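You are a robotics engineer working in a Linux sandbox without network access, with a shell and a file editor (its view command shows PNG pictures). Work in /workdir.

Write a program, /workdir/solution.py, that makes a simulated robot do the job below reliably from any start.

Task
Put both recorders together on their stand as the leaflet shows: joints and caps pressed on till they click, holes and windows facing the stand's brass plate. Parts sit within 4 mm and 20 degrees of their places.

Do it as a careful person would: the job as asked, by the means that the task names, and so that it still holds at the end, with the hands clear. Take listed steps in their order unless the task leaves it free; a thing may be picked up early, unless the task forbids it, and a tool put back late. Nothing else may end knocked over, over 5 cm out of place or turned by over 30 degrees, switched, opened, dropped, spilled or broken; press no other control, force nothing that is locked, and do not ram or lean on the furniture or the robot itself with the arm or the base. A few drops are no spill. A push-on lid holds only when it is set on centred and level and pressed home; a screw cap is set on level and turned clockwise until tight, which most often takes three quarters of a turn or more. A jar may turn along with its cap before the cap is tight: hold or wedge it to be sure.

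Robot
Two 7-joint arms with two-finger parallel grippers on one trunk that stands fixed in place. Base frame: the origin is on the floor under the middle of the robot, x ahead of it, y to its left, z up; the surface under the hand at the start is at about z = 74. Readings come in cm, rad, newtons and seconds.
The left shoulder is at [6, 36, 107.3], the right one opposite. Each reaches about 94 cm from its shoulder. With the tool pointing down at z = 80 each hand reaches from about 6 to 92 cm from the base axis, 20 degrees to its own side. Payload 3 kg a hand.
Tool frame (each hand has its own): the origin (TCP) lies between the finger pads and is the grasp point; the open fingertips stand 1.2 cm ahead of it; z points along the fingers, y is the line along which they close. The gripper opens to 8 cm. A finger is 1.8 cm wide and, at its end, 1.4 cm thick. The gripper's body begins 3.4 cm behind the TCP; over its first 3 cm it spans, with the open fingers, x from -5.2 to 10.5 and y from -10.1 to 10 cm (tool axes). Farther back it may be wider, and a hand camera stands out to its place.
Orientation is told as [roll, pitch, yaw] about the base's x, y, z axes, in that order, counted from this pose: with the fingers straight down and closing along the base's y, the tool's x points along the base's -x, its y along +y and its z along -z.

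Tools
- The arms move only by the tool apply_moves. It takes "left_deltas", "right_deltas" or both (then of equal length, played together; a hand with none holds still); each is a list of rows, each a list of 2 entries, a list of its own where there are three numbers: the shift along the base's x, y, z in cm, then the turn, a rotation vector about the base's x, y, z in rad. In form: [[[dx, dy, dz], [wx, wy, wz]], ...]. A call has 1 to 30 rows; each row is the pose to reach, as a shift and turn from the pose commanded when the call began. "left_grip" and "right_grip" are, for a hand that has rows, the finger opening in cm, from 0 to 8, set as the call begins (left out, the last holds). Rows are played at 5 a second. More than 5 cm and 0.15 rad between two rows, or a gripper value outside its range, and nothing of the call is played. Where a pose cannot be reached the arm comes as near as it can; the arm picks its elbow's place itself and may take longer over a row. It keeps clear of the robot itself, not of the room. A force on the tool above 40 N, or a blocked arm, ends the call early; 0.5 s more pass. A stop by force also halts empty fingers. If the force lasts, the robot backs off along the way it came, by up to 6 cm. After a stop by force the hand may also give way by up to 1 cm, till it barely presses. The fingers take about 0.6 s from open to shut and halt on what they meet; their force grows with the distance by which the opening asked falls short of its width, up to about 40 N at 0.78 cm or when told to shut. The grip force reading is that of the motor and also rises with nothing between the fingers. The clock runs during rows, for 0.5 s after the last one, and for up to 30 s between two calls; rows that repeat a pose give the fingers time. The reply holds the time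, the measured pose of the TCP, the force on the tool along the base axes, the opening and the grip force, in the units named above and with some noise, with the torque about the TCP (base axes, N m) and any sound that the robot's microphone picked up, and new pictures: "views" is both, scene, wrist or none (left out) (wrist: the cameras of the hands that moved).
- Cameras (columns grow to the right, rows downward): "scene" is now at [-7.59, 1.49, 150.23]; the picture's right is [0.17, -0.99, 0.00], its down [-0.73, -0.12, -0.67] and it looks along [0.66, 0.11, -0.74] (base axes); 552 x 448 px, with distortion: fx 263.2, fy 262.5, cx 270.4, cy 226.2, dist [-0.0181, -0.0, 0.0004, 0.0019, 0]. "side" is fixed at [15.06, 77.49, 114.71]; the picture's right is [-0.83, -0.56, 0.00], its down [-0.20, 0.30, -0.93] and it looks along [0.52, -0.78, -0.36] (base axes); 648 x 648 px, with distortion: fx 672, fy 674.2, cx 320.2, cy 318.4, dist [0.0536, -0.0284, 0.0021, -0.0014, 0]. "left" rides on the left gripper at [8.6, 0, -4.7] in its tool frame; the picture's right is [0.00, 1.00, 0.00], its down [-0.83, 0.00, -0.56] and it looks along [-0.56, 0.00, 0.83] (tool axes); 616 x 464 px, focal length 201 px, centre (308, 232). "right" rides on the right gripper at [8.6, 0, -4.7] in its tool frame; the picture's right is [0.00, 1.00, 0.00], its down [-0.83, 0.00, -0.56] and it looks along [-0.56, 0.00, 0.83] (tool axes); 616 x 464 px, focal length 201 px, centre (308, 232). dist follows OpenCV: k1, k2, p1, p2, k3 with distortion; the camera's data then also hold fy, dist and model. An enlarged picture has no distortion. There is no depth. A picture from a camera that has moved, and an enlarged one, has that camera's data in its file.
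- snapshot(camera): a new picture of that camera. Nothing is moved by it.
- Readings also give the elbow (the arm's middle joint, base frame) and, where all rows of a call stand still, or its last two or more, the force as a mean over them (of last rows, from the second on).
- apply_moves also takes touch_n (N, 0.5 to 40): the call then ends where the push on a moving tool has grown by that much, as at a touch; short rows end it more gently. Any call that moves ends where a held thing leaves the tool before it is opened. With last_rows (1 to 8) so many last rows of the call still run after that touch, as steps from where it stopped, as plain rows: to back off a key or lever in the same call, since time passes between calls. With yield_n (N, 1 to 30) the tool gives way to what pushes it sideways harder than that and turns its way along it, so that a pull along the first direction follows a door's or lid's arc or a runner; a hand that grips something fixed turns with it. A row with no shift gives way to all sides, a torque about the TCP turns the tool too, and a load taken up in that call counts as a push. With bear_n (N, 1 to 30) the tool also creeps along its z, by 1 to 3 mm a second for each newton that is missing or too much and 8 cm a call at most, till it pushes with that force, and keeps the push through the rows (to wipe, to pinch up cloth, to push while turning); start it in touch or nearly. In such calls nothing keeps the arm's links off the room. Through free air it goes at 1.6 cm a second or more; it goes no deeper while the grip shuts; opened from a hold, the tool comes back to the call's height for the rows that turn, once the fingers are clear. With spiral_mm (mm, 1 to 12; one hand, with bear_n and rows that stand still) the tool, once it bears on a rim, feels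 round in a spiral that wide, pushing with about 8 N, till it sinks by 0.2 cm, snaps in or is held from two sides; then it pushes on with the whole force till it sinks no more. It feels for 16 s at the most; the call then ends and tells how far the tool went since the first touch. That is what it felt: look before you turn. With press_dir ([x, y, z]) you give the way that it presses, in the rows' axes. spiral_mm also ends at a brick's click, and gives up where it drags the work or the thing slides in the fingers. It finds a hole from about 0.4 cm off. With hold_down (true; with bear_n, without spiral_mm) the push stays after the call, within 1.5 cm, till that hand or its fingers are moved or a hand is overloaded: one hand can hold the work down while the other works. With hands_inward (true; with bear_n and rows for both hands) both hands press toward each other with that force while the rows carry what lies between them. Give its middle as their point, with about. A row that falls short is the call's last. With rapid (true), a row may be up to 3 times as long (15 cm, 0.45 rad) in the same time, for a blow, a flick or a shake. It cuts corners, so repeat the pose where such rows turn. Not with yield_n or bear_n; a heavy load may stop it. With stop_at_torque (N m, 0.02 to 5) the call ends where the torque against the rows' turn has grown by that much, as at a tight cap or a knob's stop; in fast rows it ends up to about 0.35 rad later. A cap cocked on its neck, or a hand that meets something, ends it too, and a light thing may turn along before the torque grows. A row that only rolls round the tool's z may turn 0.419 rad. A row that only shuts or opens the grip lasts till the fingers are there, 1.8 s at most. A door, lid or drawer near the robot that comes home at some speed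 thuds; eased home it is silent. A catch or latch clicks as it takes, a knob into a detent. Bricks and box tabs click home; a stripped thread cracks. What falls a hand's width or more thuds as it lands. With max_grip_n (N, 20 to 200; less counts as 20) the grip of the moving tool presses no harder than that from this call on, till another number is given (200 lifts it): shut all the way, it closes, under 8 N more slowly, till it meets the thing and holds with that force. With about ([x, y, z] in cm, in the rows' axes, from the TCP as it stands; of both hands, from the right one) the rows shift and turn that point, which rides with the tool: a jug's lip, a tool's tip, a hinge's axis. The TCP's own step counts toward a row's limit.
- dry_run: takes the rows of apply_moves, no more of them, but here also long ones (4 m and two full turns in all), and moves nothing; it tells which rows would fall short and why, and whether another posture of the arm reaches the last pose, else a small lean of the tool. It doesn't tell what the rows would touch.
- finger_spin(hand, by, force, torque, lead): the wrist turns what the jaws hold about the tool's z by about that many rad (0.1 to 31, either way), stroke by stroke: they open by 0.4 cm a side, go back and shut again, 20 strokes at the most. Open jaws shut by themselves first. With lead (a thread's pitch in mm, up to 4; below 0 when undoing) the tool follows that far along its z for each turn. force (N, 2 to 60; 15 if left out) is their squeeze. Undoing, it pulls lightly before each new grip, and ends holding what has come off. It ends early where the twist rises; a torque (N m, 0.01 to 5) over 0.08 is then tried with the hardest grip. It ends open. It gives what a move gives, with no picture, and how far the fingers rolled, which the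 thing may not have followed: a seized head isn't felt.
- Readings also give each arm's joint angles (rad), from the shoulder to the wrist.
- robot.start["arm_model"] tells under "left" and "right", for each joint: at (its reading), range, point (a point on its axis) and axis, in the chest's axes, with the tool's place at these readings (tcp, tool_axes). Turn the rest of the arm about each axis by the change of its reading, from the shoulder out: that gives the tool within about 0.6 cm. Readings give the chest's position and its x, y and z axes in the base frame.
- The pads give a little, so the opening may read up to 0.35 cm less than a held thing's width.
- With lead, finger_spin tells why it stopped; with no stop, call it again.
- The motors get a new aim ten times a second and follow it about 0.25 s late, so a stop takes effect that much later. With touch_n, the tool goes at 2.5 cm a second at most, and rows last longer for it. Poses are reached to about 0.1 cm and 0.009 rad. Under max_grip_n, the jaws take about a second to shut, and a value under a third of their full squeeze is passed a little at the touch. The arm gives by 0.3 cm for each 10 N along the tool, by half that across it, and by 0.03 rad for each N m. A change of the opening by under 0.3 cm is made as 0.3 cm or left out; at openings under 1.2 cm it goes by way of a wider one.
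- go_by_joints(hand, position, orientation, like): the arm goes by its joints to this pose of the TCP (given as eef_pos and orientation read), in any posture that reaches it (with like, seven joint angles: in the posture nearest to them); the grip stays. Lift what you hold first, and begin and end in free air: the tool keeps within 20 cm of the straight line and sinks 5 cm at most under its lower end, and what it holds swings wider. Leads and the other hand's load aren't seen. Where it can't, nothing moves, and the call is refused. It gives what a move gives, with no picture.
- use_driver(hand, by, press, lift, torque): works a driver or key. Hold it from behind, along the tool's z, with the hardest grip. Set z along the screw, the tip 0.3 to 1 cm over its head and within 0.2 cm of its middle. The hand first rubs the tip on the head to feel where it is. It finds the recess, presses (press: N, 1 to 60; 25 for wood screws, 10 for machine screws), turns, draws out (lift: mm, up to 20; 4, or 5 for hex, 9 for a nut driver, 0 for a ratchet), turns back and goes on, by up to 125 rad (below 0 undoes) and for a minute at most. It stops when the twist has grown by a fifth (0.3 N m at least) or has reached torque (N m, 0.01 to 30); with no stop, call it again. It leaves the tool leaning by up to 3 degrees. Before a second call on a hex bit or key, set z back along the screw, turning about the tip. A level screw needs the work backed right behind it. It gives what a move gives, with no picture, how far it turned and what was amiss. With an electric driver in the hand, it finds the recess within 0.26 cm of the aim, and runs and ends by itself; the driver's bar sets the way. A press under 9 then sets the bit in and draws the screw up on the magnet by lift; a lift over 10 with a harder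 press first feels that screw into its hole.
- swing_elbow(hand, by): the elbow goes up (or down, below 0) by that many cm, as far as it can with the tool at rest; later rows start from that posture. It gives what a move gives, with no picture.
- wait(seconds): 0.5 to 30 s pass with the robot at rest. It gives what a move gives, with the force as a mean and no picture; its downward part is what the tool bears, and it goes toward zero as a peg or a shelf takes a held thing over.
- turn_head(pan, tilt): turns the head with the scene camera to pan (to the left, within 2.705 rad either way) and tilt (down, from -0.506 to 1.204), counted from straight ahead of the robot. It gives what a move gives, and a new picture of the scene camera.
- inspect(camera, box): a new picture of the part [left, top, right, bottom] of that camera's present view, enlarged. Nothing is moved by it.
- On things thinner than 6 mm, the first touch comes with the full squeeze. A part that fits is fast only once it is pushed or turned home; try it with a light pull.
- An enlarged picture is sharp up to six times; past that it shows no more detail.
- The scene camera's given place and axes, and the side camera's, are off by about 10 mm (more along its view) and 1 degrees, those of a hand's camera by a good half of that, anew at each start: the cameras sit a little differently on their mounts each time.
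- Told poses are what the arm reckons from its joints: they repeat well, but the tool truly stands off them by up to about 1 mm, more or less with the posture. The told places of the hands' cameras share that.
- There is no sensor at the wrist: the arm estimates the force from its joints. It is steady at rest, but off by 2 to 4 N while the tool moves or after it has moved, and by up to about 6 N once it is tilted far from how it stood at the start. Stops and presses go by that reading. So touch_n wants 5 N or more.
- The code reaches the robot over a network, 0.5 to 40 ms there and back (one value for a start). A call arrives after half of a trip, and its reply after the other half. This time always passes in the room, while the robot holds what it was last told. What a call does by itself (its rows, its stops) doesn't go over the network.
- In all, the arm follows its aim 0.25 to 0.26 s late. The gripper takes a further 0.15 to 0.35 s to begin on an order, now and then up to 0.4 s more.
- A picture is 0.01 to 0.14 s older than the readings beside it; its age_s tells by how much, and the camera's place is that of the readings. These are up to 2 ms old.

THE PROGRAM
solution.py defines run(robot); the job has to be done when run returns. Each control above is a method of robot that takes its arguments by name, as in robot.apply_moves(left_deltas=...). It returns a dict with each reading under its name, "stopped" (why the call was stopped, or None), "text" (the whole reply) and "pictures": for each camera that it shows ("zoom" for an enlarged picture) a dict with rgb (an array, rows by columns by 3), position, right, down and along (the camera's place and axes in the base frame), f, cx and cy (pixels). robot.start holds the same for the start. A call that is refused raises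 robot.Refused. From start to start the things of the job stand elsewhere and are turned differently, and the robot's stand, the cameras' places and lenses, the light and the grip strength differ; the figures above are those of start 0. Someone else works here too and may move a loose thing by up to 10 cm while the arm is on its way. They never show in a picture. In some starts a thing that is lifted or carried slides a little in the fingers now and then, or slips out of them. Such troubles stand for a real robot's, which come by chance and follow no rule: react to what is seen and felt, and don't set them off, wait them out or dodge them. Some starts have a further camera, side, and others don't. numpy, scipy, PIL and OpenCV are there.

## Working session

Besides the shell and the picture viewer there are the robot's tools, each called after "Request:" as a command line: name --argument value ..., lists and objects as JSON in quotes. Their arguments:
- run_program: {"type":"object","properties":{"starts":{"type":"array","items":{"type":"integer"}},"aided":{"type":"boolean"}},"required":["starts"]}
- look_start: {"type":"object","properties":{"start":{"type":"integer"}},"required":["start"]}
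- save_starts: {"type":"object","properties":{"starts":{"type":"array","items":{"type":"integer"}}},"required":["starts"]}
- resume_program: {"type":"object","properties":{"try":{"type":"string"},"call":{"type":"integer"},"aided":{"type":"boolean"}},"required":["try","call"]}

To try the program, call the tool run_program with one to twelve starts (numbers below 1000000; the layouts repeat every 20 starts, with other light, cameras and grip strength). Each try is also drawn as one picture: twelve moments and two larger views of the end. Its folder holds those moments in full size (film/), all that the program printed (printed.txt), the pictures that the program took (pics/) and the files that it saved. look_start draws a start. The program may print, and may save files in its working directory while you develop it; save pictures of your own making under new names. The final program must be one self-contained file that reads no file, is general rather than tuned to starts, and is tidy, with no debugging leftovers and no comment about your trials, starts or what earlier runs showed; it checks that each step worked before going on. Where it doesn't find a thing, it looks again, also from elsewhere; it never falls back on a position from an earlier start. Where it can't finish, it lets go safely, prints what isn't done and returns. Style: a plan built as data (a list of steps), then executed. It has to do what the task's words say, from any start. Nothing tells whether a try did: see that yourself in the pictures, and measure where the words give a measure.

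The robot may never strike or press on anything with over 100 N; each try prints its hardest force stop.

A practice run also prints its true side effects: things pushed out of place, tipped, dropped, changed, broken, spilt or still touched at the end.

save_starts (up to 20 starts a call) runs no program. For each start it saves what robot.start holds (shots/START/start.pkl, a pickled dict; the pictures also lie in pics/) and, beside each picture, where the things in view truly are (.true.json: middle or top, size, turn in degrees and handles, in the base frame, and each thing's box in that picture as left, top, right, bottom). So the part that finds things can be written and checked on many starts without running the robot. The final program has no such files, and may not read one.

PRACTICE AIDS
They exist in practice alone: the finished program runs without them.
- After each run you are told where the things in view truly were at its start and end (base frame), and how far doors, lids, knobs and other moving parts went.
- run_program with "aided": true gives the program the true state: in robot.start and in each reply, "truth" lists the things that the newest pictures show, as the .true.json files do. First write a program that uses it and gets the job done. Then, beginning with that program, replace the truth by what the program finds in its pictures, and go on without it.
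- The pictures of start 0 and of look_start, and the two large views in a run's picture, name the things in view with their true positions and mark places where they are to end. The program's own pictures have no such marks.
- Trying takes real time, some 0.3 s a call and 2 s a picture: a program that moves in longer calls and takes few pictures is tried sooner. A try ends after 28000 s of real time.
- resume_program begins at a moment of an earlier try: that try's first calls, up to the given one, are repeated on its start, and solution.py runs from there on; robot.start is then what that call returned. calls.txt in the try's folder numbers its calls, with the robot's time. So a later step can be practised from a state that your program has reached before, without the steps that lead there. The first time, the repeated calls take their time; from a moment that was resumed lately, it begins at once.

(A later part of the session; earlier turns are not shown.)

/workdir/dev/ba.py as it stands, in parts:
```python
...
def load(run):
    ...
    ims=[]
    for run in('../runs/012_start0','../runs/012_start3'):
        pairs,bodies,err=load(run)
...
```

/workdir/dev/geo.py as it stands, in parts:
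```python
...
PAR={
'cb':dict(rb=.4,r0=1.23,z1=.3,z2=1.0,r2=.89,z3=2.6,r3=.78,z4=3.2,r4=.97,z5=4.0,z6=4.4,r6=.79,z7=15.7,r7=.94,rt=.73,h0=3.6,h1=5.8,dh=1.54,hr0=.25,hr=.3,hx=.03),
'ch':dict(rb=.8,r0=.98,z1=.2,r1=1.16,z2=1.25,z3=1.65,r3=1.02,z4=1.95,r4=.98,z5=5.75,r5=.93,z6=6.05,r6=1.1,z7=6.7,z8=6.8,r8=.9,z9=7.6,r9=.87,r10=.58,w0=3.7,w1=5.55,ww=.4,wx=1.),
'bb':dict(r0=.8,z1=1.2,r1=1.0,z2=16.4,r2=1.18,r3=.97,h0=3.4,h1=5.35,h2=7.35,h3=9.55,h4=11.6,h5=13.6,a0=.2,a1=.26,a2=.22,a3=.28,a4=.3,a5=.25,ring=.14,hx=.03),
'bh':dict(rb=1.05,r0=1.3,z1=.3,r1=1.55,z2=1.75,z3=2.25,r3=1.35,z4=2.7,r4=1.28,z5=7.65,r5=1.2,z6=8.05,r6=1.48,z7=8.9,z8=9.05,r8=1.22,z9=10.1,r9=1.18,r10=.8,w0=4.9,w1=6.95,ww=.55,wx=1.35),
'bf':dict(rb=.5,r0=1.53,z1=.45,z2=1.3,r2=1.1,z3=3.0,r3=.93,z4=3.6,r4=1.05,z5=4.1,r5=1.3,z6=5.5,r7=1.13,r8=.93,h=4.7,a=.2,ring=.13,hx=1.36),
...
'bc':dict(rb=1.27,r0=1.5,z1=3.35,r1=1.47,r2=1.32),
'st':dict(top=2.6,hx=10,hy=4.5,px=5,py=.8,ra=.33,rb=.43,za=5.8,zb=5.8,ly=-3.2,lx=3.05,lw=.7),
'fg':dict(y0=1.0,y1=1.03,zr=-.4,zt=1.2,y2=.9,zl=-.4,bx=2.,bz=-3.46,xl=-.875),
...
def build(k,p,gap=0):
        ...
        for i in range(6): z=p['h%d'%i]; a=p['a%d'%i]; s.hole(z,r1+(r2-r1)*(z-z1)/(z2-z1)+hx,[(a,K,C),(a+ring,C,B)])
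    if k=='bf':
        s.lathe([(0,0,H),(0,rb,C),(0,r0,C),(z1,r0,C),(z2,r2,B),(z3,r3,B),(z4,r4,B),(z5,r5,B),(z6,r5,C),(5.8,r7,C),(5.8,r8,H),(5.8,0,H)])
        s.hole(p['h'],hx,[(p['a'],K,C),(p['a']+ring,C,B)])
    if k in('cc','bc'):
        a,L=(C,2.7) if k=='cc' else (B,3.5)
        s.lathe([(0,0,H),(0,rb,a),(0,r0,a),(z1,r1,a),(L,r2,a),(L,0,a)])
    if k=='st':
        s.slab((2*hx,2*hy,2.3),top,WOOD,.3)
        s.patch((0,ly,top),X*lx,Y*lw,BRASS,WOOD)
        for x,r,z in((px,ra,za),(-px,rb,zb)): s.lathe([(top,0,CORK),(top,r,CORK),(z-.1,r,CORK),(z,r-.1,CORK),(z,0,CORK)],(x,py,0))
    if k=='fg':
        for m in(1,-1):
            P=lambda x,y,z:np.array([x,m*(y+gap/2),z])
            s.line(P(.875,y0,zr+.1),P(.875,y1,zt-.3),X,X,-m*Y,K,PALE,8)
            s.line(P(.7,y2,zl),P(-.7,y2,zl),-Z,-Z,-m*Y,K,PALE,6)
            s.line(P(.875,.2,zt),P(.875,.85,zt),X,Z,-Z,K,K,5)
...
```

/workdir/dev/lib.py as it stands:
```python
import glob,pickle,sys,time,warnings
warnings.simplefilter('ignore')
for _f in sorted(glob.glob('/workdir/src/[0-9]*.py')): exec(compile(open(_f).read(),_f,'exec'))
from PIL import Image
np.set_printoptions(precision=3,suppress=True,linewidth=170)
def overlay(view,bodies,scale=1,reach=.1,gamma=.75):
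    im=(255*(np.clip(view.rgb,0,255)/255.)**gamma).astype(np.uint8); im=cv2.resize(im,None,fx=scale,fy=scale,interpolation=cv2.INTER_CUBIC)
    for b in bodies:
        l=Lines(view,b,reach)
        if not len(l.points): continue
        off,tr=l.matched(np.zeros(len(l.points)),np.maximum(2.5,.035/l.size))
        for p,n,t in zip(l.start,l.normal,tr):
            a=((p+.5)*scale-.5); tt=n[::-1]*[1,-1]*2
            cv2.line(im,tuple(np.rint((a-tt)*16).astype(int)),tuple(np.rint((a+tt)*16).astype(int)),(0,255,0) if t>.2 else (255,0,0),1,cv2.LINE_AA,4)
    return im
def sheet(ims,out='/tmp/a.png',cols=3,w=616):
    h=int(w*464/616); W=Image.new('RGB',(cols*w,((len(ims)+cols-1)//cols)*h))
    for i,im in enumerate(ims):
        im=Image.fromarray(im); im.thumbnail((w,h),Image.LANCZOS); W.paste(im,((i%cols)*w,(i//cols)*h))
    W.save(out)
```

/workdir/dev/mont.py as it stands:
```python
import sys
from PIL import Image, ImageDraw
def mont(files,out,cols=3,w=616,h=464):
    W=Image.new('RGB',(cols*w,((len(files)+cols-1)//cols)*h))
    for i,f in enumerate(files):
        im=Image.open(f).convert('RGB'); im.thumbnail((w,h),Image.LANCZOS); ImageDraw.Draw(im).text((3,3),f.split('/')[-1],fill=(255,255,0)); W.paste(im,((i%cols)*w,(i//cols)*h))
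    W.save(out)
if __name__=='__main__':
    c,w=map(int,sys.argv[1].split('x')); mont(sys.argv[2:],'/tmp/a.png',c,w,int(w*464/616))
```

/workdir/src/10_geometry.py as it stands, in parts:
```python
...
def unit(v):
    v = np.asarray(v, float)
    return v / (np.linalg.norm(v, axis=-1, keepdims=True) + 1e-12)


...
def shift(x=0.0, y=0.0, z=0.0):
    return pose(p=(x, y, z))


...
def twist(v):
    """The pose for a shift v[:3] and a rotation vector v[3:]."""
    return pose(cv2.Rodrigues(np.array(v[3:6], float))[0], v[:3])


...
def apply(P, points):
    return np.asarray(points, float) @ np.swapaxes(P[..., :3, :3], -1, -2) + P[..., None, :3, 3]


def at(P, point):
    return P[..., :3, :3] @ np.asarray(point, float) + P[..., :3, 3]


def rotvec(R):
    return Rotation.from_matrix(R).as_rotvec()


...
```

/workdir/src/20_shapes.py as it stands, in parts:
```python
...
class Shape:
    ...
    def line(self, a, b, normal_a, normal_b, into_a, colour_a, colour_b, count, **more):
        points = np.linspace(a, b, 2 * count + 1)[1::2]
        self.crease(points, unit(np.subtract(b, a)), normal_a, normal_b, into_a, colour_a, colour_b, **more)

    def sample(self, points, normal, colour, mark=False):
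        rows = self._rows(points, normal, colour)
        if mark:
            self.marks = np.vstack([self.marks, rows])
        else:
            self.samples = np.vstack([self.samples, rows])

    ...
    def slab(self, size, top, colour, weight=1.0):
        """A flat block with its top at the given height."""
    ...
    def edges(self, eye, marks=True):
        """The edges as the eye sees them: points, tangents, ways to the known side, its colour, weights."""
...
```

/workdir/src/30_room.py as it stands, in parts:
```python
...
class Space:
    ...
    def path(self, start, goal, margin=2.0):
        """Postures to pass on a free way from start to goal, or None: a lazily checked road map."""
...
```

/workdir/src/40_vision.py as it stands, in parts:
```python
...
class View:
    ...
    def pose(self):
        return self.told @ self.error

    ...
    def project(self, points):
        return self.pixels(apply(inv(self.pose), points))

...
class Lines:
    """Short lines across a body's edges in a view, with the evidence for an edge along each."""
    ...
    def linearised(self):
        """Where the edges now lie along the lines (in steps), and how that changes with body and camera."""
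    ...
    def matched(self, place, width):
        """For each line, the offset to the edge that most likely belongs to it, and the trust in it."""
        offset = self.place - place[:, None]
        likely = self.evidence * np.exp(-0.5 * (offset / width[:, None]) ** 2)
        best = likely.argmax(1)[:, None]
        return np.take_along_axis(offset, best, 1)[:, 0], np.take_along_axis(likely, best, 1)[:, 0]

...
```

View /tmp/a.png

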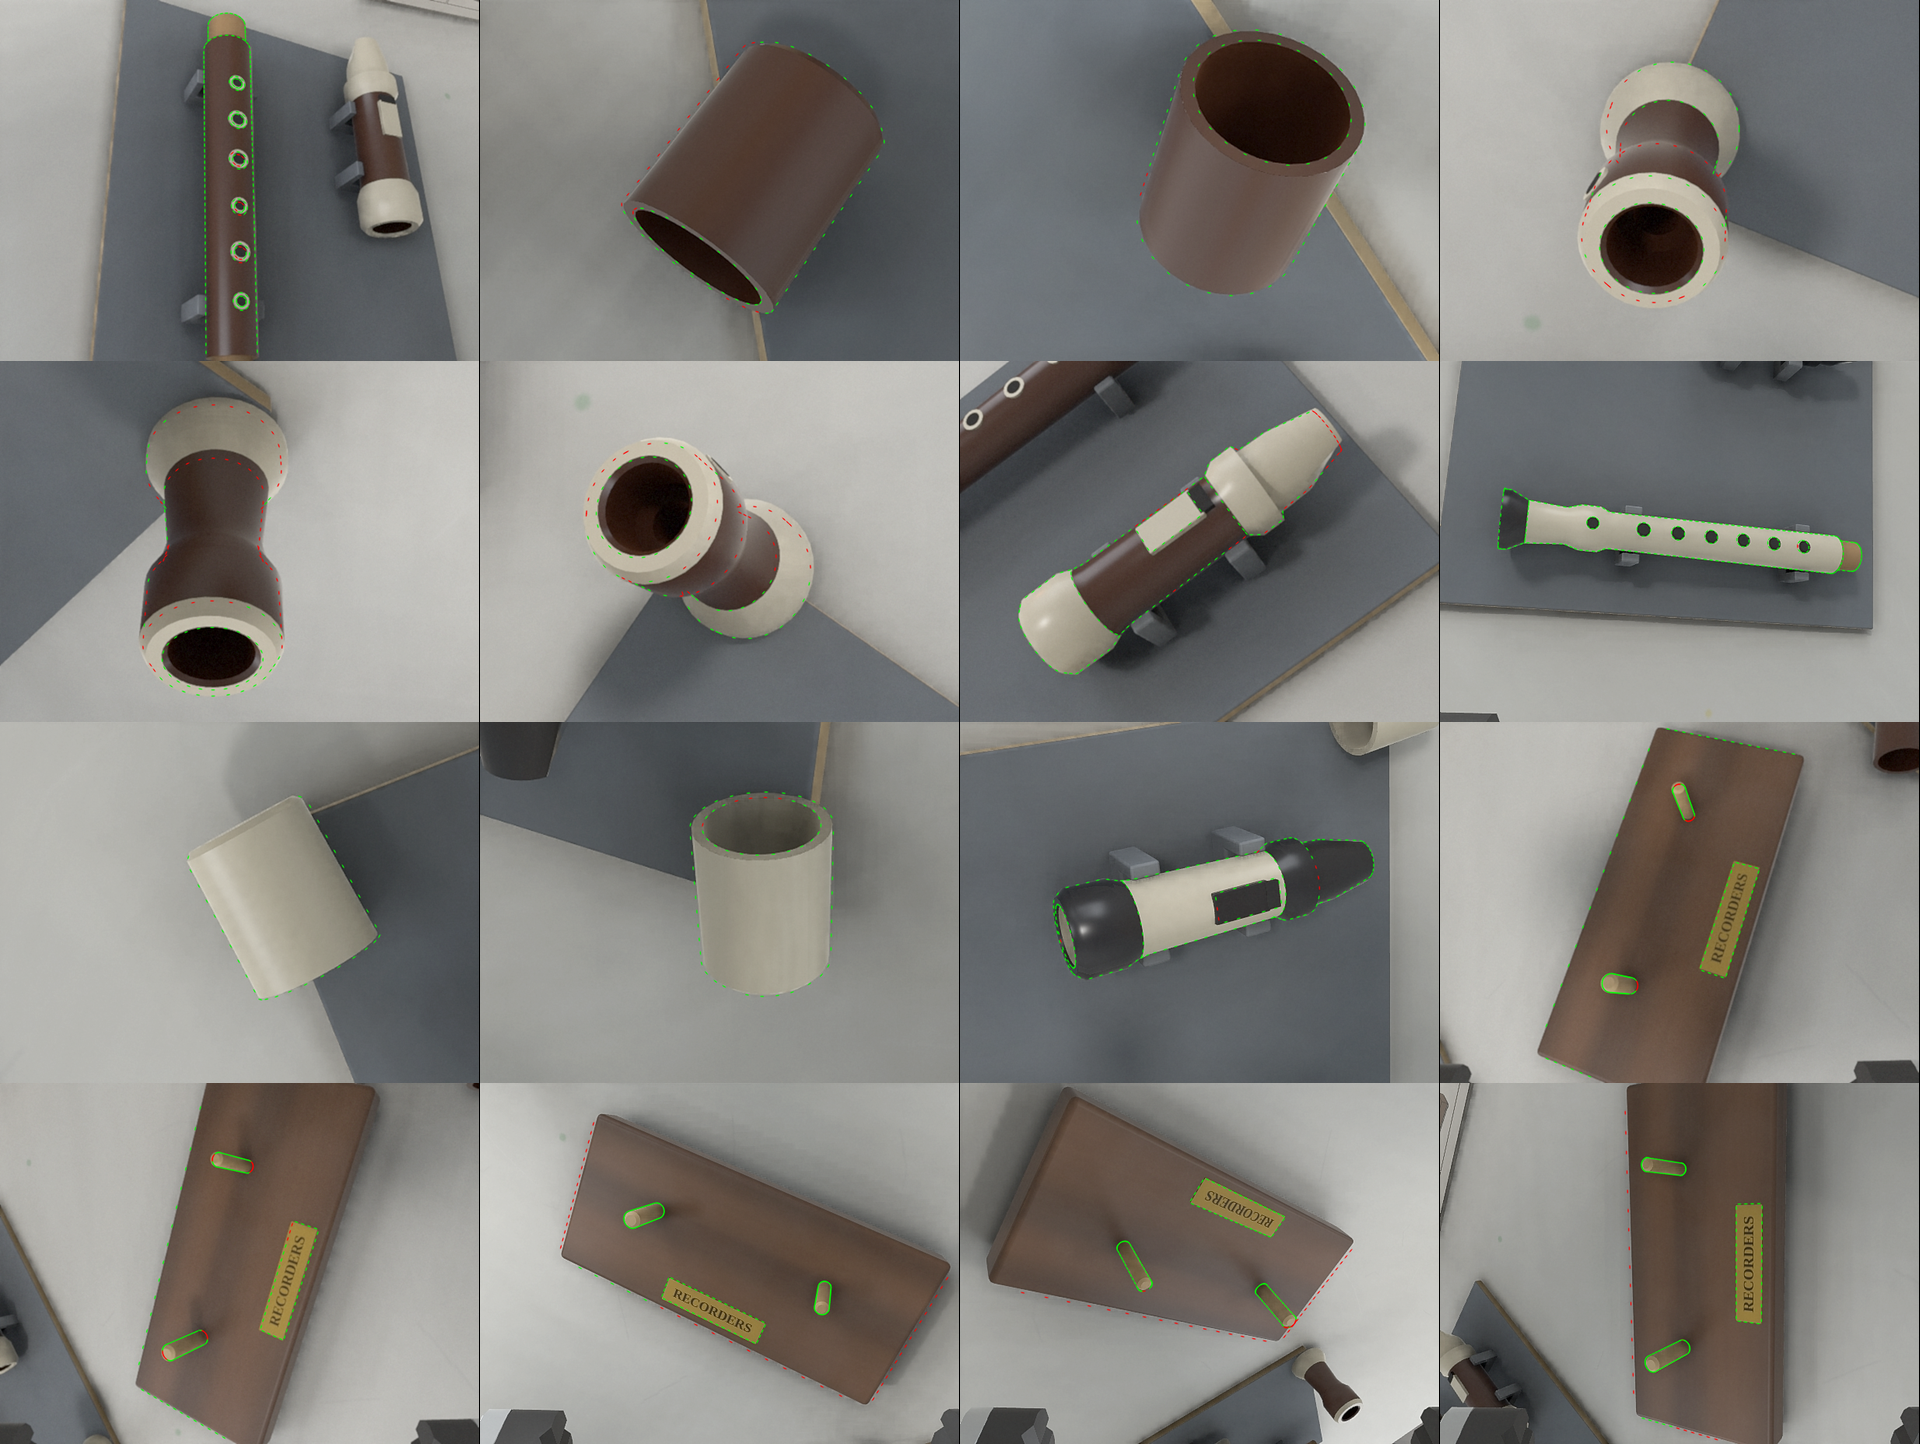

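```bash
cd /workdir/dev; python3 - <<'E'
import re
s=open('geo.py').read()
s=s.replace("s.slab((2*hx,2*hy,2.3),top,WOOD,.3)","""
        for a,b in((X*hx,Y*hy),(-X*hx,Y*hy),(Y*hy,X*hx),(-Y*hy,X*hx)):
            n=unit(a); m=unit(n+Z)
            s.line(a-ch*n-.85*b+top*Z,a-ch*n+.85*b+top*Z,Z,m,-n,WOOD,WOOD,16,weight=.5)
            s.line(a-.85*b+(top-ch)*Z,a+.85*b+(top-ch)*Z,n,m,-Z,WOOD,WOOD,16,weight=.5)
            s.line(a-.85*b+zb0*Z,a+.85*b+zb0*Z,n,-Z,Z,WOOD,WOOD,16,weight=.5)
            s.sample(np.linspace(a*.8-.8*b,a*.8+.8*b,9)+top*Z,Z,WOOD)
""").replace("'st':dict(top=2.6,","'st':dict(ch=.25,zb0=.3,top=2.6,")
open('geo.py','w').write(s)
E
cat > ba3.py <<'E'
from ba import *
import json
from scipy.linalg import solve
runs=sys.argv[1:] or ['../runs/012_start0','../runs/012_start3']
data=[load(r) for r in runs]
if os.path.exists('par.json'):
    for k,p in json.load(open('par.json')).items(): PAR[k].update({a:b for a,b in p.items() if a in PAR[k]})
for pairs,bodies,err in data:
    for v,b in pairs: b.shape=build(b.k,PAR[b.k],b.gap)
    for h in err:
        fp=[(v,b) for v,b in pairs if v.k=='fz' and v.camera==h and b.gap>2]; fit(fp,(1.2,.5,.2,.1))
    for v,b in pairs: v.doubt=np.array([.15,.15,.15,.012,.006,.006])
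    sp=[(v,b) for v,b in pairs if v.k!='fz']; P0={k:b.pose.copy() for k,b in bodies.items()}
    fit(sp,(.8,.5)); fit(sp,(.5,.3,.15))
    for k,b in bodies.items(): b.p0=P0[k]
pairs=[(v,b) for d in data for v,b in d[0] if not(v.k=='fz' and b.gap<2)]
idx={}; sig=[]
def block(key,s):
    if key not in idx: idx[key]=slice(len(sig),len(sig)+len(s)); sig.extend(s)
    return idx[key]
for v,b in pairs:
    v.cam=v.error; v.own=np.zeros(6); v.f0=v.f
    block(id(v.cam),[1,1,1,.03,.03,.03]); block(('f',id(v.cam)),[float(os.environ.get('FS',1e-5))]); block(id(b),np.array(b.doubt)*.6+1e-6); block(b.k,[.08]*len(PAR[b.k]))
    block(id(v),[1e-5]*6 if v.k=='fz' else [.04]*3+[.001]*3)
sig=np.array(sig); tot=np.zeros(len(sig))
cams={id(v.cam):v.cam for v,b in pairs}; bods={id(b):b for v,b in pairs}
def refresh():
    sh={}
    for v,b in pairs:
        v.error=v.cam@twist(tot[idx[id(v)]]); v.f=v.f0*(1+tot[idx['f',id(v.cam)]][0])
        if (b.k,b.gap) not in sh:
            base=build(b.k,PAR[b.k],b.gap); ds=[]
            for n in PAR[b.k]:
                for e in(1e-4,-1e-4):
                    s2=build(b.k,{**PAR[b.k],n:PAR[b.k][n]+e},b.gap)
                    if len(s2.creases)==len(base.creases) and len(s2.cones)==len(base.cones): break
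                else: s2=base
                s2.lathes=[]; ds.append((s2,e))
            sh[b.k,b.gap]=base,ds
        b.shape,b.ds=sh[b.k,b.gap]
for it,(reach,wd) in enumerate([(.3,5),(.3,4),(.2,4),(.2,3),(.15,3),(.1,4),(.1,3),(.1,2.5)]):
    refresh(); H=np.diag(sig**-2.); g=-tot/sig**2; res={}
    for v,b in pairs:
        l=Lines(v,b,reach)
        if not len(l.points): continue
        place,Jb,Jc=l.linearised(); off,tr=l.matched(place,np.maximum(wd,.025/l.size))
        eye=inv(inv(v.pose)@b.pose)[:3,3]
        Jp=np.array([((s2.edges(eye)[l.index,:3]-l.points)/e*Jb[:,:3]).sum(1) for s2,e in b.ds]).T
        Jf=(((l.start-v.centre)*l.normal).sum(1)/l.step)[:,None]
        keys=[id(b),id(v.cam),id(v),b.k,('f',id(v.cam))]; J=np.hstack([Jb,Jc,Jc,Jp,Jf]); ii=np.concatenate([np.arange(idx[k].start,idx[k].stop) for k in keys])
        w=tr*l.weight/np.hypot(.02/l.size,np.maximum(.4/l.step,.5))**2/max(1,len(place)/200)
        H[np.ix_(ii,ii)]+=J.T@(J*w[:,None]); g[ii]+=J.T@(w*off); res.setdefault(b.k,[]).append(np.c_[off*l.size,tr])
    st=solve(H,g); tot+=st
    for key,c in cams.items(): c[:]=c@twist(st[idx[key]])
    for key,b in bods.items(): b.pose=b.pose@shift(z=b.pivot)@twist(st[idx[key]])@shift(z=-b.pivot)
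    for k in PAR:
        for n,d in zip(PAR[k],st[idx[k]]): PAR[k][n]+=d
    print(it,{k:(round(np.sqrt(np.average(np.vstack(r)[:,0]**2,weights=np.vstack(r)[:,1])),3).item(),round(np.mean(np.vstack(r)[:,1]>.2),2).item()) for k,r in res.items()},flush=True)
refresh(); sd=np.sqrt(np.diag(inv(H)))
for k in PAR: print(k,' '.join(f'{n}={x:.3f}({s*100:.0f})' for (n,x),s in zip(PAR[k].items(),sd[idx[k]])))
for key,c in cams.items(): print(c[:3,3],rotvec(c[:3,:3]),tot[idx['f',key]],sd[idx[key]])
for b in bods.values():
    if hasattr(b,'p0'): print(b.k,at(b.pose,Z*b.pivot)-at(b.p0,Z*b.pivot),rotvec(b.p0[:3,:3].T@b.pose[:3,:3]))
print('view errors',np.std([tot[idx[id(v)]] for v,b in pairs if v.k!='fz'],0))
json.dump({k:{n:round(float(x),3) for n,x in p.items()} for k,p in PAR.items()},open('par_new.json','w'))
os.makedirs('/tmp/ov',exist_ok=True)
for i,(v,b) in enumerate(pairs): Image.fromarray(overlay(v,[b])).save(f'/tmp/ov/{b.k}_{i}.png')
E
time python3 ba3.py
```

```text
0 {'bb': (0.041, 0.88), 'bc': (0.038, 0.95), 'bf': (0.039, 0.92), 'bh': (0.034, 0.95), 'cb': (0.025, 1.0), 'cc': (0.029, 0.98), 'ch': (0.02, 0.97), 'fg': (0.066, 0.43), 'st': (0.044, 0.94)}
1 {'bb': (0.029, 0.94), 'bc': (0.016, 1.0), 'bf': (0.015, 0.98), 'bh': (0.015, 0.95), 'cb': (0.01, 1.0), 'cc': (0.011, 0.96), 'ch': (0.015, 0.97), 'fg': (0.039, 0.63), 'st': (0.015, 0.97)}
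2 {'bb': (0.028, 0.96), 'bc': (0.013, 0.94), 'bf': (0.009, 0.95), 'bh': (0.013, 0.94), 'cb': (0.009, 1.0), 'cc': (0.009, 0.97), 'ch': (0.013, 0.97), 'fg': (0.024, 0.61), 'st': (0.012, 0.99)}
3 {'bb': (0.023, 0.96), 'bc': (0.011, 0.9), 'bf': (0.007, 0.93), 'bh': (0.011, 0.92), 'cb': (0.008, 1.0), 'cc': (0.007, 0.97), 'ch': (0.011, 0.97), 'fg': (0.016, 0.58), 'st': (0.01, 0.99)}
4 {'bb': (0.02, 0.96), 'bc': (0.01, 0.86), 'bf': (0.006, 0.91), 'bh': (0.01, 0.92), 'cb': (0.008, 0.99), 'cc': (0.006, 0.96), 'ch': (0.011, 0.96), 'fg': (0.015, 0.57), 'st': (0.01, 0.99)}
5 {'bb': (0.02, 0.99), 'bc': (0.01, 0.85), 'bf': (0.007, 0.93), 'bh': (0.011, 0.93), 'cb': (0.009, 1.0), 'cc': (0.006, 0.95), 'ch': (0.011, 0.96), 'fg': (0.021, 0.69), 'st': (0.01, 1.0)}
6 {'bb': (0.014, 0.97), 'bc': (0.009, 0.85), 'bf': (0.006, 0.91), 'bh': (0.01, 0.92), 'cb': (0.008, 0.99), 'cc': (0.006, 0.95), 'ch': (0.011, 0.96), 'fg': (0.014, 0.71), 'st': (0.009, 0.99)}
7 {'bb': (0.013, 0.96), 'bc': (0.009, 0.85), 'bf': (0.006, 0.92), 'bh': (0.01, 0.91), 'cb': (0.007, 0.99), 'cc': (0.006, 0.95), 'ch': (0.01, 0.95), 'fg': (0.01, 0.71), 'st': (0.009, 0.99)}
cb rb=0.400(8) r0=1.223(1) z1=0.214(4) z2=1.006(1) r2=0.906(1) z3=2.626(3) r3=0.799(1) z4=3.226(3) r4=0.994(1) z5=4.023(3) z6=4.439(3) r6=0.814(0) z7=15.680(1) r7=0.956(0) rt=0.743(1) h0=3.623(1) h1=5.833(1) dh=1.557(0) hr0=0.246(1) hr=0.293(0) hx=-0.013(1)
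ch rb=0.707(1) r0=1.011(2) z1=0.208(2) r1=1.156(0) z2=1.229(4) z3=1.643(1) r3=1.023(1) z4=1.951(6) r4=0.981(0) z5=5.757(1) r5=0.930(0) z6=6.003(2) r6=1.095(1) z7=6.684(1) z8=6.786(3) r8=0.895(1) z9=7.570(5) r9=0.869(1) r10=0.576(1) w0=3.626(1) w1=5.543(1) ww=0.422(0) wx=0.962(2)
bb r0=0.792(1) z1=1.279(1) r1=0.978(0) z2=16.405(1) r2=1.177(0) r3=0.977(1) h0=3.284(1) h1=5.296(1) h2=7.310(1) h3=9.527(1) h4=11.547(1) h5=13.566(1) a0=0.186(0) a1=0.261(0) a2=0.212(0) a3=0.287(0) a4=0.286(1) a5=0.237(1) ring=0.158(0) hx=0.044(1)
bh rb=1.066(1) r0=1.299(1) z1=0.306(2) r1=1.557(0) z2=1.736(3) z3=2.219(1) r3=1.342(1) z4=2.640(6) r4=1.243(1) z5=7.597(1) r5=1.196(1) z6=7.989(2) r6=1.484(0) z7=8.799(1) z8=8.911(3) r8=1.230(1) z9=10.043(5) r9=1.179(1) r10=0.834(1) w0=4.793(1) w1=6.826(1) ww=0.558(0) wx=1.277(1)
bf rb=0.525(1) r0=1.598(0) z1=0.413(2) z2=1.207(1) r2=1.141(0) z3=2.987(4) r3=0.947(1) z4=3.594(4) r4=1.068(2) z5=4.096(2) r5=1.346(0) z6=5.490(0) r7=1.200(1) r8=0.905(0) h=4.732(6) a=0.229(1) ring=0.123(2) hx=1.333(4)
cc rb=0.936(1) r0=1.130(0) z1=2.554(1) r1=1.085(0) r2=0.927(1)
bc rb=1.245(1) r0=1.470(1) z1=3.358(2) r1=1.413(1) r2=1.252(2)
st ch=0.253(1) zb0=0.726(2) top=2.624(2) hx=9.988(1) hy=4.479(1) px=5.008(0) py=0.792(0) ra=0.327(0) rb=0.427(0) za=5.759(2) zb=5.726(2) ly=-3.214(0) lx=3.016(0) lw=0.712(0)
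fg y0=0.955(1) y1=0.952(1) zr=-0.400(8) zt=0.952(1) y2=0.803(1) zl=-0.631(2) bx=1.327(4) bz=-3.411(2) xl=-0.755(2)
[ 0.307 -0.031  0.361] [-0.003  0.006  0.007] [-0.] [0.008 0.011 0.015 0.001 0.001 0.001]
[-0.84   0.375  0.092] [ 0.009  0.011 -0.003] [-0.] [0.01  0.013 0.016 0.001 0.001 0.001]
[ 0.11  -0.149 -1.273] [-0.006  0.003  0.01 ] [-0.] [0.01  0.013 0.016 0.001 0.001 0.001]
[-0.108  0.189  0.553] [-0.003 -0.001  0.004] [0.] [0.009 0.011 0.015 0.001 0.001 0.001]
bb [ 0.056  0.078 -0.029] [ 0.006 -0.005 -0.026]
bc [ 0.016 -0.031  0.077] [-0.002  0.01   0.236]
bf [0.042 0.091 0.101] [-0.001  0.001  0.005]
bh [0.071 0.18  0.116] [-0.007  0.002 -0.058]
cb [ 0.055 -0.076  0.005] [ 0.004 -0.001 -0.069]
cc [ 0.078 -0.052  0.029] [ 0.001  0.001 -0.194]
ch [ 0.087 -0.06   0.091] [ 0.007  0.005 -0.087]
st [ 0.067 -0.039  0.102] [-0.001 -0.     0.005]
bb [-0.032  0.01   0.018] [ 0.006 -0.005 -0.051]
bc [0.007 0.163 0.098] [ 0.007  0.019 -0.195]
bf [-0.01  -0.062  0.097] [0.025 0.005 0.139]
bh [-0.045  0.043  0.06 ] [ 0.007  0.    -0.055]
cb [-0.041  0.162 -0.022] [-0.008 -0.002 -0.064]
cc [0.04  0.088 0.018] [0.004 0.004 0.314]
ch [-0.001  0.145  0.011] [-0.008 -0.009 -0.081]
st [0.023 0.076 0.027] [-0.002 -0.001  0.001]
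view errors [0.023 0.027 0.029 0.    0.    0.   ]
real	0m30.339s
user	0m32.041s
sys	0m0.625s
```

```bash
cd /workdir/dev; ls /tmp/ov | tr '\n' ' '; python3 mont.py 3x616 $(ls /tmp/ov/fg_*.png | head -9)
```

```text
bb_0.png bb_1.png bb_37.png bb_38.png bc_2.png bc_3.png bc_39.png bc_4.png bc_40.png bc_41.png bc_42.png bc_5.png bf_10.png bf_43.png bf_44.png bf_45.png bf_46.png bf_47.png bf_6.png bf_7.png bf_8.png bf_9.png bh_11.png bh_12.png bh_48.png bh_49.png cb_13.png cb_14.png cb_50.png cb_51.png cc_15.png cc_16.png cc_17.png cc_18.png cc_52.png cc_53.png cc_54.png cc_55.png ch_19.png ch_20.png ch_56.png ch_57.png fg_21.png fg_22.png fg_23.png fg_24.png fg_25.png fg_26.png fg_58.png fg_59.png fg_60.png fg_61.png fg_62.png fg_63.png st_27.png st_28.png st_29.png st_30.png st_31.png st_32.png st_33.png st_34.png st_35.png st_36.png st_64.png st_65.png st_66.png st_67.png st_68.png st_69.png st_70.png st_71.png st_72.png st_73.png 
```

View /tmp/a.png

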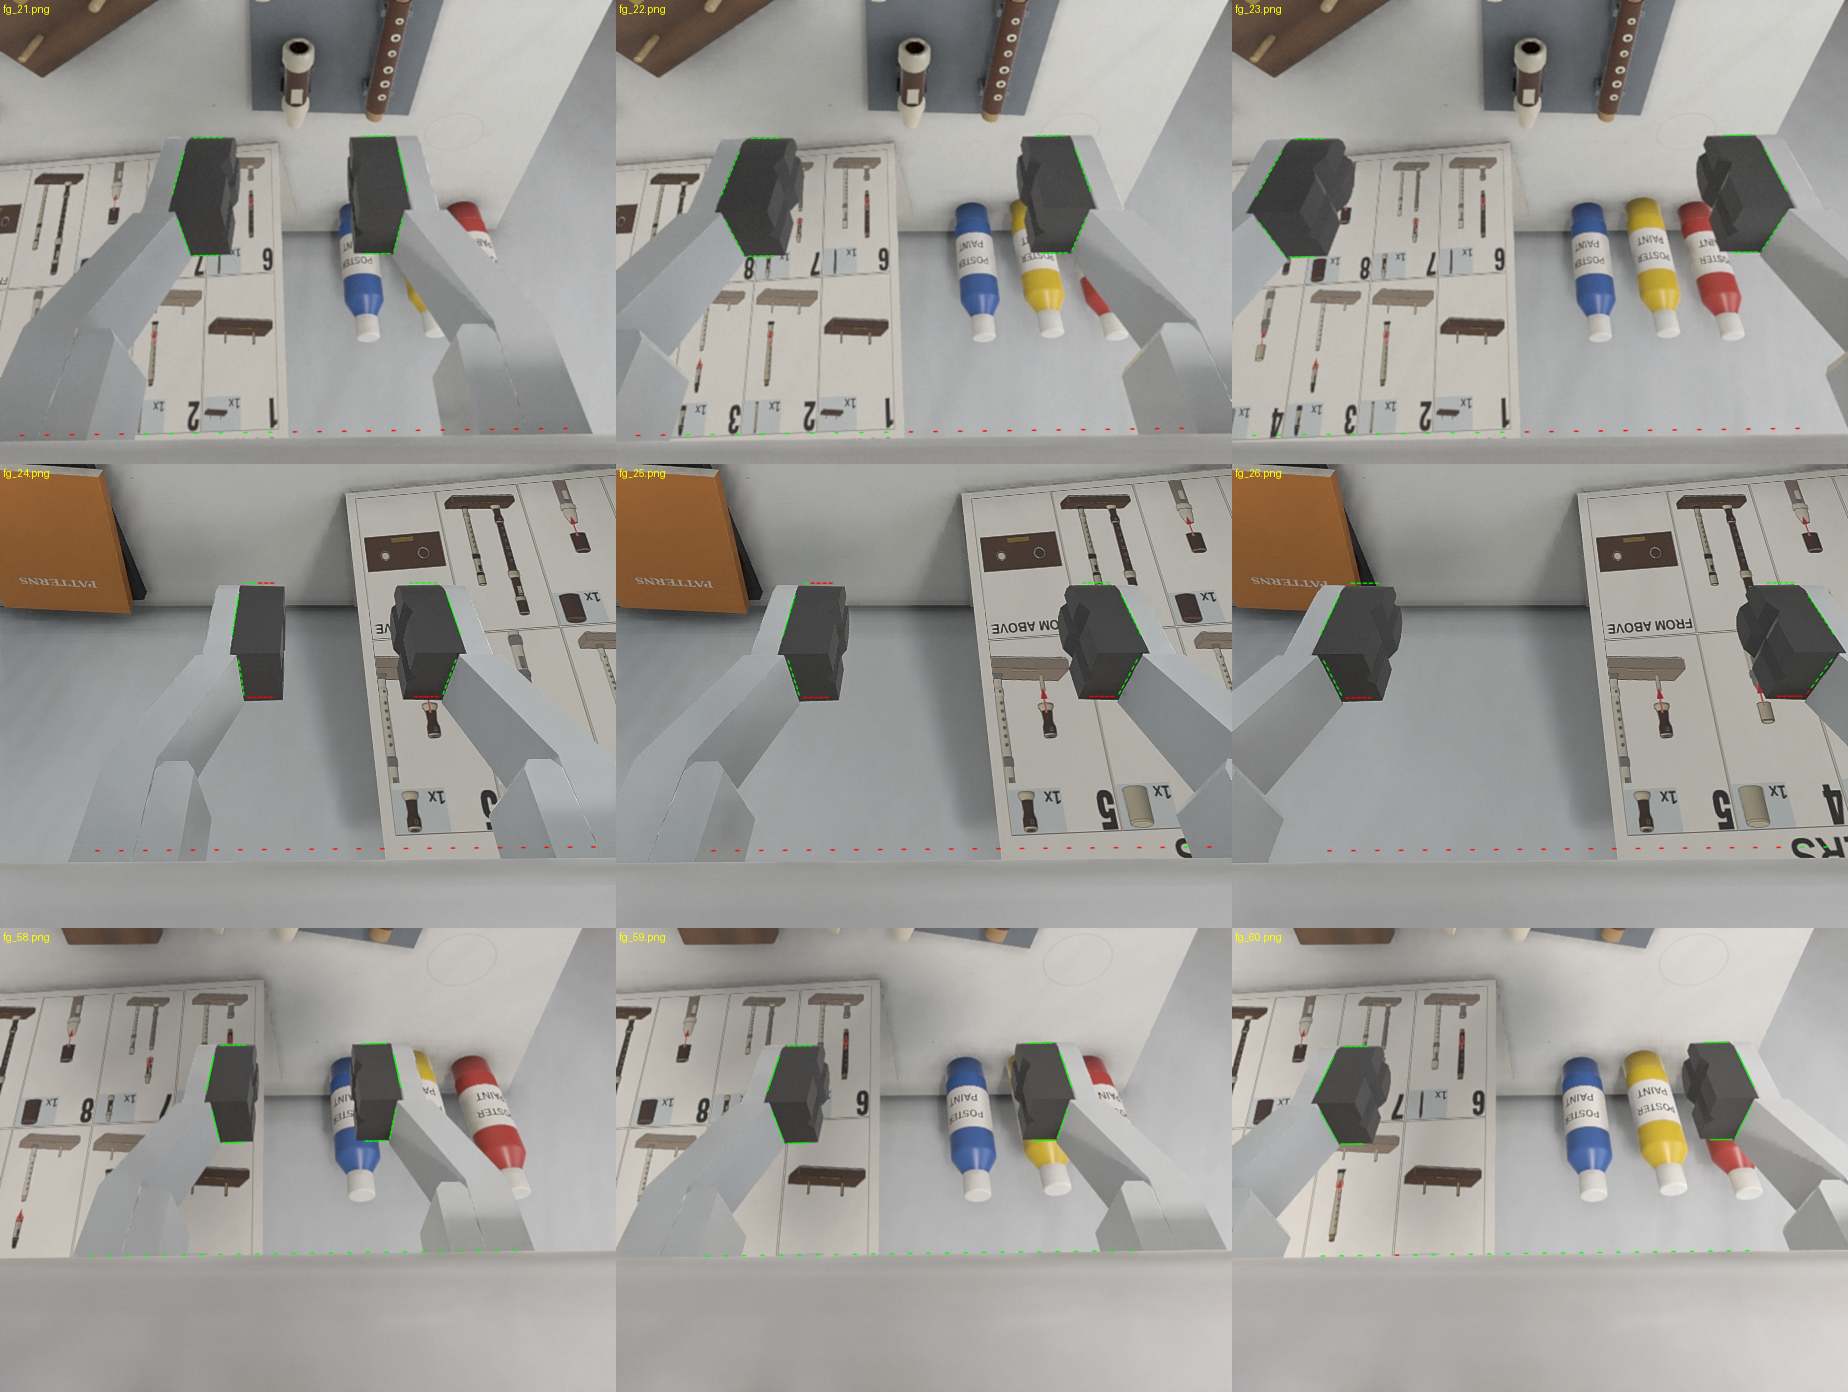

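```bash
cd /workdir/dev; python3 - <<'E'
import json
p=json.load(open('par_new.json')); del p['fg']; json.dump(p,open('par.json','w'))
s=open('ba3.py').read()
s=s.replace("if not(v.k=='fz' and b.gap<2)]","if v.k!='fz']").replace("for k in PAR:\n        for n,d","for k in PAR:\n        if k in idx:\n          for n,d").replace("for k in PAR: print(k,","for k in [k for k in PAR if k in idx]: print(k,")
s+="\npickle.dump([d[2] for d in data],open('cams012.pkl','wb'))\n"
open('ba4.py','w').write(s)
E
FS=.01 python3 ba4.py | tail -32;  python3 ba4.py | tail -30 | head -13
```

```text
5 {'bb': (0.014, 0.99), 'bc': (0.009, 0.87), 'bf': (0.006, 0.94), 'bh': (0.011, 0.94), 'cb': (0.009, 1.0), 'cc': (0.008, 0.95), 'ch': (0.011, 0.97), 'st': (0.01, 1.0)}
6 {'bb': (0.014, 0.98), 'bc': (0.009, 0.87), 'bf': (0.006, 0.92), 'bh': (0.01, 0.92), 'cb': (0.008, 0.99), 'cc': (0.007, 0.94), 'ch': (0.011, 0.96), 'st': (0.009, 0.99)}
7 {'bb': (0.013, 0.96), 'bc': (0.009, 0.87), 'bf': (0.006, 0.92), 'bh': (0.009, 0.91), 'cb': (0.007, 0.99), 'cc': (0.007, 0.95), 'ch': (0.01, 0.95), 'st': (0.009, 0.99)}
cb rb=0.400(8) r0=1.227(1) z1=0.192(4) z2=1.005(1) r2=0.907(1) z3=2.628(3) r3=0.800(1) z4=3.230(3) r4=0.995(1) z5=4.023(3) z6=4.444(3) r6=0.814(0) z7=15.686(1) r7=0.956(0) rt=0.744(1) h0=3.624(1) h1=5.836(1) dh=1.558(0) hr0=0.246(1) hr=0.293(0) hx=-0.014(1)
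ch rb=0.704(1) r0=1.015(2) z1=0.208(2) r1=1.157(0) z2=1.222(4) z3=1.642(1) r3=1.024(1) z4=1.950(6) r4=0.982(0) z5=5.758(1) r5=0.931(0) z6=6.006(3) r6=1.096(1) z7=6.685(1) z8=6.785(3) r8=0.894(1) z9=7.541(5) r9=0.874(1) r10=0.577(1) w0=3.624(1) w1=5.543(1) ww=0.422(0) wx=0.961(2)
bb r0=0.793(1) z1=1.276(1) r1=0.976(0) z2=16.399(1) r2=1.178(0) r3=0.977(1) h0=3.275(1) h1=5.284(1) h2=7.295(1) h3=9.510(1) h4=11.528(1) h5=13.548(1) a0=0.185(0) a1=0.260(0) a2=0.211(0) a3=0.286(0) a4=0.286(1) a5=0.236(1) ring=0.158(0) hx=0.056(1)
bh rb=1.065(1) r0=1.303(1) z1=0.305(2) r1=1.556(0) z2=1.731(3) z3=2.216(1) r3=1.343(1) z4=2.607(5) r4=1.242(1) z5=7.595(1) r5=1.196(1) z6=7.982(2) r6=1.484(0) z7=8.800(1) z8=8.911(8) r8=1.228(1) z9=10.014(5) r9=1.183(1) r10=0.834(1) w0=4.790(1) w1=6.823(1) ww=0.559(0) wx=1.272(1)
bf rb=0.528(1) r0=1.602(0) z1=0.405(2) z2=1.206(1) r2=1.144(0) z3=2.980(4) r3=0.947(1) z4=3.592(4) r4=1.068(2) z5=4.095(2) r5=1.349(0) z6=5.490(0) r7=1.203(1) r8=0.906(0) h=4.738(6) a=0.230(1) ring=0.122(2) hx=1.339(4)
cc rb=0.936(1) r0=1.132(0) z1=2.556(1) r1=1.086(0) r2=0.928(1)
bc rb=1.244(1) r0=1.472(1) z1=3.360(2) r1=1.413(1) r2=1.273(2)
st ch=0.254(1) zb0=0.765(2) top=2.652(2) hx=9.997(1) hy=4.484(1) px=5.013(1) py=0.796(0) ra=0.327(0) rb=0.428(0) za=5.786(2) zb=5.753(2) ly=-3.215(0) lx=3.019(0) lw=0.713(0)
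[ 0.309 -0.045  0.368] [-0.003  0.006  0.008] [-0.003] [0.018 0.019 0.078 0.001 0.001 0.001]
[-0.842  0.35   0.063] [ 0.008  0.01  -0.002] [-0.] [0.021 0.022 0.082 0.001 0.001 0.001]
[ 0.076 -0.092 -1.313] [-0.004  0.004  0.011] [0.001] [0.023 0.026 0.089 0.001 0.001 0.001]
[-0.12   0.176  0.487] [-0.004 -0.001  0.004] [0.002] [0.021 0.02  0.079 0.001 0.001 0.001]
bb [0.033 0.127 0.064] [ 0.004 -0.007 -0.031]
bc [ 0.003 -0.02   0.097] [-0.002  0.007 -0.121]
bf [0.038 0.09  0.124] [-0.001  0.001  0.004]
bh [0.065 0.148 0.168] [-0.007  0.001 -0.061]
cb [ 0.043 -0.07   0.019] [ 0.003 -0.001 -0.069]
cc [ 0.076 -0.054  0.038] [ 0.002 -0.     0.074]
ch [ 0.086 -0.052  0.107] [ 0.006  0.006 -0.086]
st [ 0.068 -0.048  0.097] [-0.     0.     0.004]
bb [-0.013  0.014  0.001] [ 0.006 -0.006 -0.045]
bc [0.01  0.163 0.099] [ 0.01   0.017 -0.005]
bf [-0.002 -0.066  0.093] [0.026 0.004 0.128]
bh [-0.034  0.045  0.078] [ 0.006  0.001 -0.056]
cb [-0.059  0.167 -0.01 ] [-0.009 -0.002 -0.064]
cc [0.045 0.094 0.019] [0.005 0.011 0.14 ]
ch [-0.003  0.157  0.03 ] [-0.009 -0.009 -0.082]
st [0.027 0.081 0.013] [-0.001 -0.001  0.001]
view errors [0.023 0.025 0.026 0.    0.    0.   ]
7 {'bb': (0.013, 0.96), 'bc': (0.009, 0.87), 'bf': (0.006, 0.92), 'bh': (0.01, 0.9), 'cb': (0.007, 0.99), 'cc': (0.007, 0.95), 'ch': (0.01, 0.95), 'st': (0.009, 0.99)}
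cb rb=0.400(8) r0=1.227(1) z1=0.191(4) z2=1.005(1) r2=0.907(1) z3=2.628(3) r3=0.800(1) z4=3.230(3) r4=0.995(1) z5=4.023(3) z6=4.444(3) r6=0.814(0) z7=15.686(1) r7=0.956(0) rt=0.744(1) h0=3.624(1) h1=5.836(1) dh=1.558(0) hr0=0.246(1) hr=0.293(0) hx=-0.015(1)
ch rb=0.704(1) r0=1.015(2) z1=0.208(2) r1=1.157(0) z2=1.222(4) z3=1.642(1) r3=1.024(1) z4=1.950(6) r4=0.982(0) z5=5.758(1) r5=0.931(0) z6=6.005(3) r6=1.096(1) z7=6.685(1) z8=6.785(3) r8=0.894(1) z9=7.541(5) r9=0.874(1) r10=0.577(1) w0=3.625(1) w1=5.544(1) ww=0.422(0) wx=0.961(2)
bb r0=0.793(1) z1=1.275(1) r1=0.976(0) z2=16.399(1) r2=1.177(0) r3=0.977(1) h0=3.274(1) h1=5.283(1) h2=7.295(1) h3=9.510(1) h4=11.528(1) h5=13.548(1) a0=0.185(0) a1=0.260(0) a2=0.211(0) a3=0.286(0) a4=0.286(1) a5=0.236(1) ring=0.158(0) hx=0.056(1)
bh rb=1.064(1) r0=1.302(1) z1=0.305(2) r1=1.556(0) z2=1.731(3) z3=2.216(1) r3=1.343(1) z4=2.607(5) r4=1.242(1) z5=7.595(1) r5=1.196(1) z6=7.983(2) r6=1.484(0) z7=8.797(1) z8=8.893(3) r8=1.229(1) z9=10.015(5) r9=1.183(1) r10=0.833(1) w0=4.790(1) w1=6.823(1) ww=0.559(0) wx=1.272(1)
bf rb=0.528(1) r0=1.602(0) z1=0.405(2) z2=1.206(1) r2=1.145(0) z3=2.980(4) r3=0.947(1) z4=3.592(4) r4=1.068(2) z5=4.094(2) r5=1.349(0) z6=5.490(0) r7=1.204(1) r8=0.907(0) h=4.738(6) a=0.230(1) ring=0.122(2) hx=1.340(4)
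cc rb=0.936(1) r0=1.132(0) z1=2.556(1) r1=1.086(0) r2=0.927(1)
bc rb=1.244(1) r0=1.472(1) z1=3.360(2) r1=1.413(1) r2=1.271(2)
st ch=0.255(1) zb0=0.765(2) top=2.652(2) hx=9.997(1) hy=4.484(1) px=5.013(1) py=0.797(0) ra=0.328(0) rb=0.428(0) za=5.785(2) zb=5.753(2) ly=-3.215(0) lx=3.019(0) lw=0.713(0)
[ 0.309 -0.046  0.294] [-0.004  0.006  0.008] [-0.] [0.018 0.019 0.023 0.001 0.001 0.001]
[-0.844  0.351  0.055] [ 0.008  0.01  -0.002] [-0.] [0.021 0.021 0.024 0.001 0.001 0.001]
[ 0.076 -0.094 -1.28 ] [-0.004  0.004  0.011] [0.] [0.023 0.025 0.023 0.001 0.001 0.001]
[-0.12   0.177  0.525] [-0.004 -0.001  0.004] [0.] [0.021 0.02  0.024 0.001 0.001 0.001]
```

```bash
cd /workdir/dev; cp par_new.json par.json; cat > ba5.py <<'E'
from ba import *
import json
cams=pickle.load(open('cams012.pkl','rb'))
data=[load(r) for r in ['../runs/012_start0','../runs/012_start3']]
pairs=[]
for d,c in zip(data,cams):
    for v,b in d[0]:
        if v.k=='fz' and b.gap>2: v.error=c[v.camera].copy(); v.true=c[v.camera]; pairs.append((v,b))
# hand edge: measure the row at the middle
for v,b in pairs:
    if b.gap<7: continue
    g=cv2.GaussianBlur(v.rgb,(0,0),1.)[:,200:420]
    e=inv(inv(v.pose)@b.pose)
    print(v.camera,e[:3,3],[ (bx,bz,v.project(apply(b.pose,[[bx,0,bz]]))[0,1].round(1)) for bx,bz in[(2,-3.46),(1.5,-3.4),(1.8,-3.4)]], np.argsort(-abs(np.diff(np.median(g,1).mean(-1)))[280:])[:6]+280.5)
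p=dict(y0=.955,y1=.952,zr=-.4,zt=.952,y2=.803,zl=-.63,bx=1.8,bz=-3.46,xl=-.755)
for reach,wd in [(.3,8),(.3,5),(.15,5),(.1,4),(.06,4),(.06,3)]:
    Js=[];os_=[];ws=[]
    for v,b in pairs:
        b.shape=build('fg',p,b.gap); l=Lines(v,b,reach); place,Jb,Jc=l.linearised(); off,tr=l.matched(place,np.full(len(place),wd)); eye=inv(inv(v.pose)@b.pose)[:3,3]
        Js.append(np.array([((build('fg',{**p,n:p[n]+1e-4},b.gap).edges(eye)[l.index,:3]-l.points)/1e-4*Jb[:,:3]).sum(1) for n in p]).T*l.size[:,None]); os_.append(off*l.size); ws.append(tr)
    J,o,w=np.vstack(Js),np.concatenate(os_),np.concatenate(ws)
    st=np.linalg.solve(J.T@(J*w[:,None])+np.eye(len(p))*.5,J.T@(w*o))
    for n,d in zip(p,st): p[n]+=d
    print(np.sqrt(np.average(o**2,weights=w)),np.mean(w>.2),{n:round(float(x),3) for n,x in p.items()})
sheet([overlay(v,[b]) for v,b in pairs][::2])
E
python3 ba5.py
```

```text
left [ 8.463  0.309 -4.521] [(2, -3.46, np.float64(419.0)), (1.5, -3.4, np.float64(421.6)), (1.8, -3.4, np.float64(415.5))] [437.5 436.5 438.5 435.5 439.5 335.5]
right [ 8.269 -0.844 -4.942] [(2, -3.46, np.float64(370.6)), (1.5, -3.4, np.float64(377.0)), (1.8, -3.4, np.float64(369.2))] [398.5 397.5 399.5 395.5 400.5 415.5]
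left [ 9.388  0.076 -5.796] [(2, -3.46, np.float64(310.1)), (1.5, -3.4, np.float64(317.8)), (1.8, -3.4, np.float64(310.4))] [326.5 325.5 324.5 327.5 328.5 329.5]
right [ 8.149 -0.12  -4.456] [(2, -3.46, np.float64(419.9)), (1.5, -3.4, np.float64(422.6)), (1.8, -3.4, np.float64(416.3))] [438.5 437.5 439.5 436.5 440.5 441.5]
0.05484349473761677 0.8990610328638498 {'y0': 0.964, 'y1': 0.961, 'zr': -0.4, 'zt': 0.924, 'y2': 0.802, 'zl': -0.673, 'bx': 1.698, 'bz': -3.498, 'xl': -0.737}
0.03307444628007208 0.92018779342723 {'y0': 0.965, 'y1': 0.962, 'zr': -0.4, 'zt': 0.921, 'y2': 0.8, 'zl': -0.677, 'bx': 1.583, 'bz': -3.51, 'xl': -0.729}
0.021902571965748685 0.9119718309859155 {'y0': 0.965, 'y1': 0.963, 'zr': -0.4, 'zt': 0.921, 'y2': 0.801, 'zl': -0.677, 'bx': 1.579, 'bz': -3.522, 'xl': -0.726}
0.019178911771978686 0.8931924882629108 {'y0': 0.966, 'y1': 0.963, 'zr': -0.4, 'zt': 0.921, 'y2': 0.801, 'zl': -0.678, 'bx': 1.589, 'bz': -3.528, 'xl': -0.723}
0.01892224880635148 0.9131455399061033 {'y0': 0.967, 'y1': 0.964, 'zr': -0.4, 'zt': 0.921, 'y2': 0.801, 'zl': -0.678, 'bx': 1.605, 'bz': -3.533, 'xl': -0.721}
0.01682813619039894 0.8838028169014085 {'y0': 0.968, 'y1': 0.965, 'zr': -0.4, 'zt': 0.922, 'y2': 0.802, 'zl': -0.678, 'bx': 1.615, 'bz': -3.536, 'xl': -0.716}
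```

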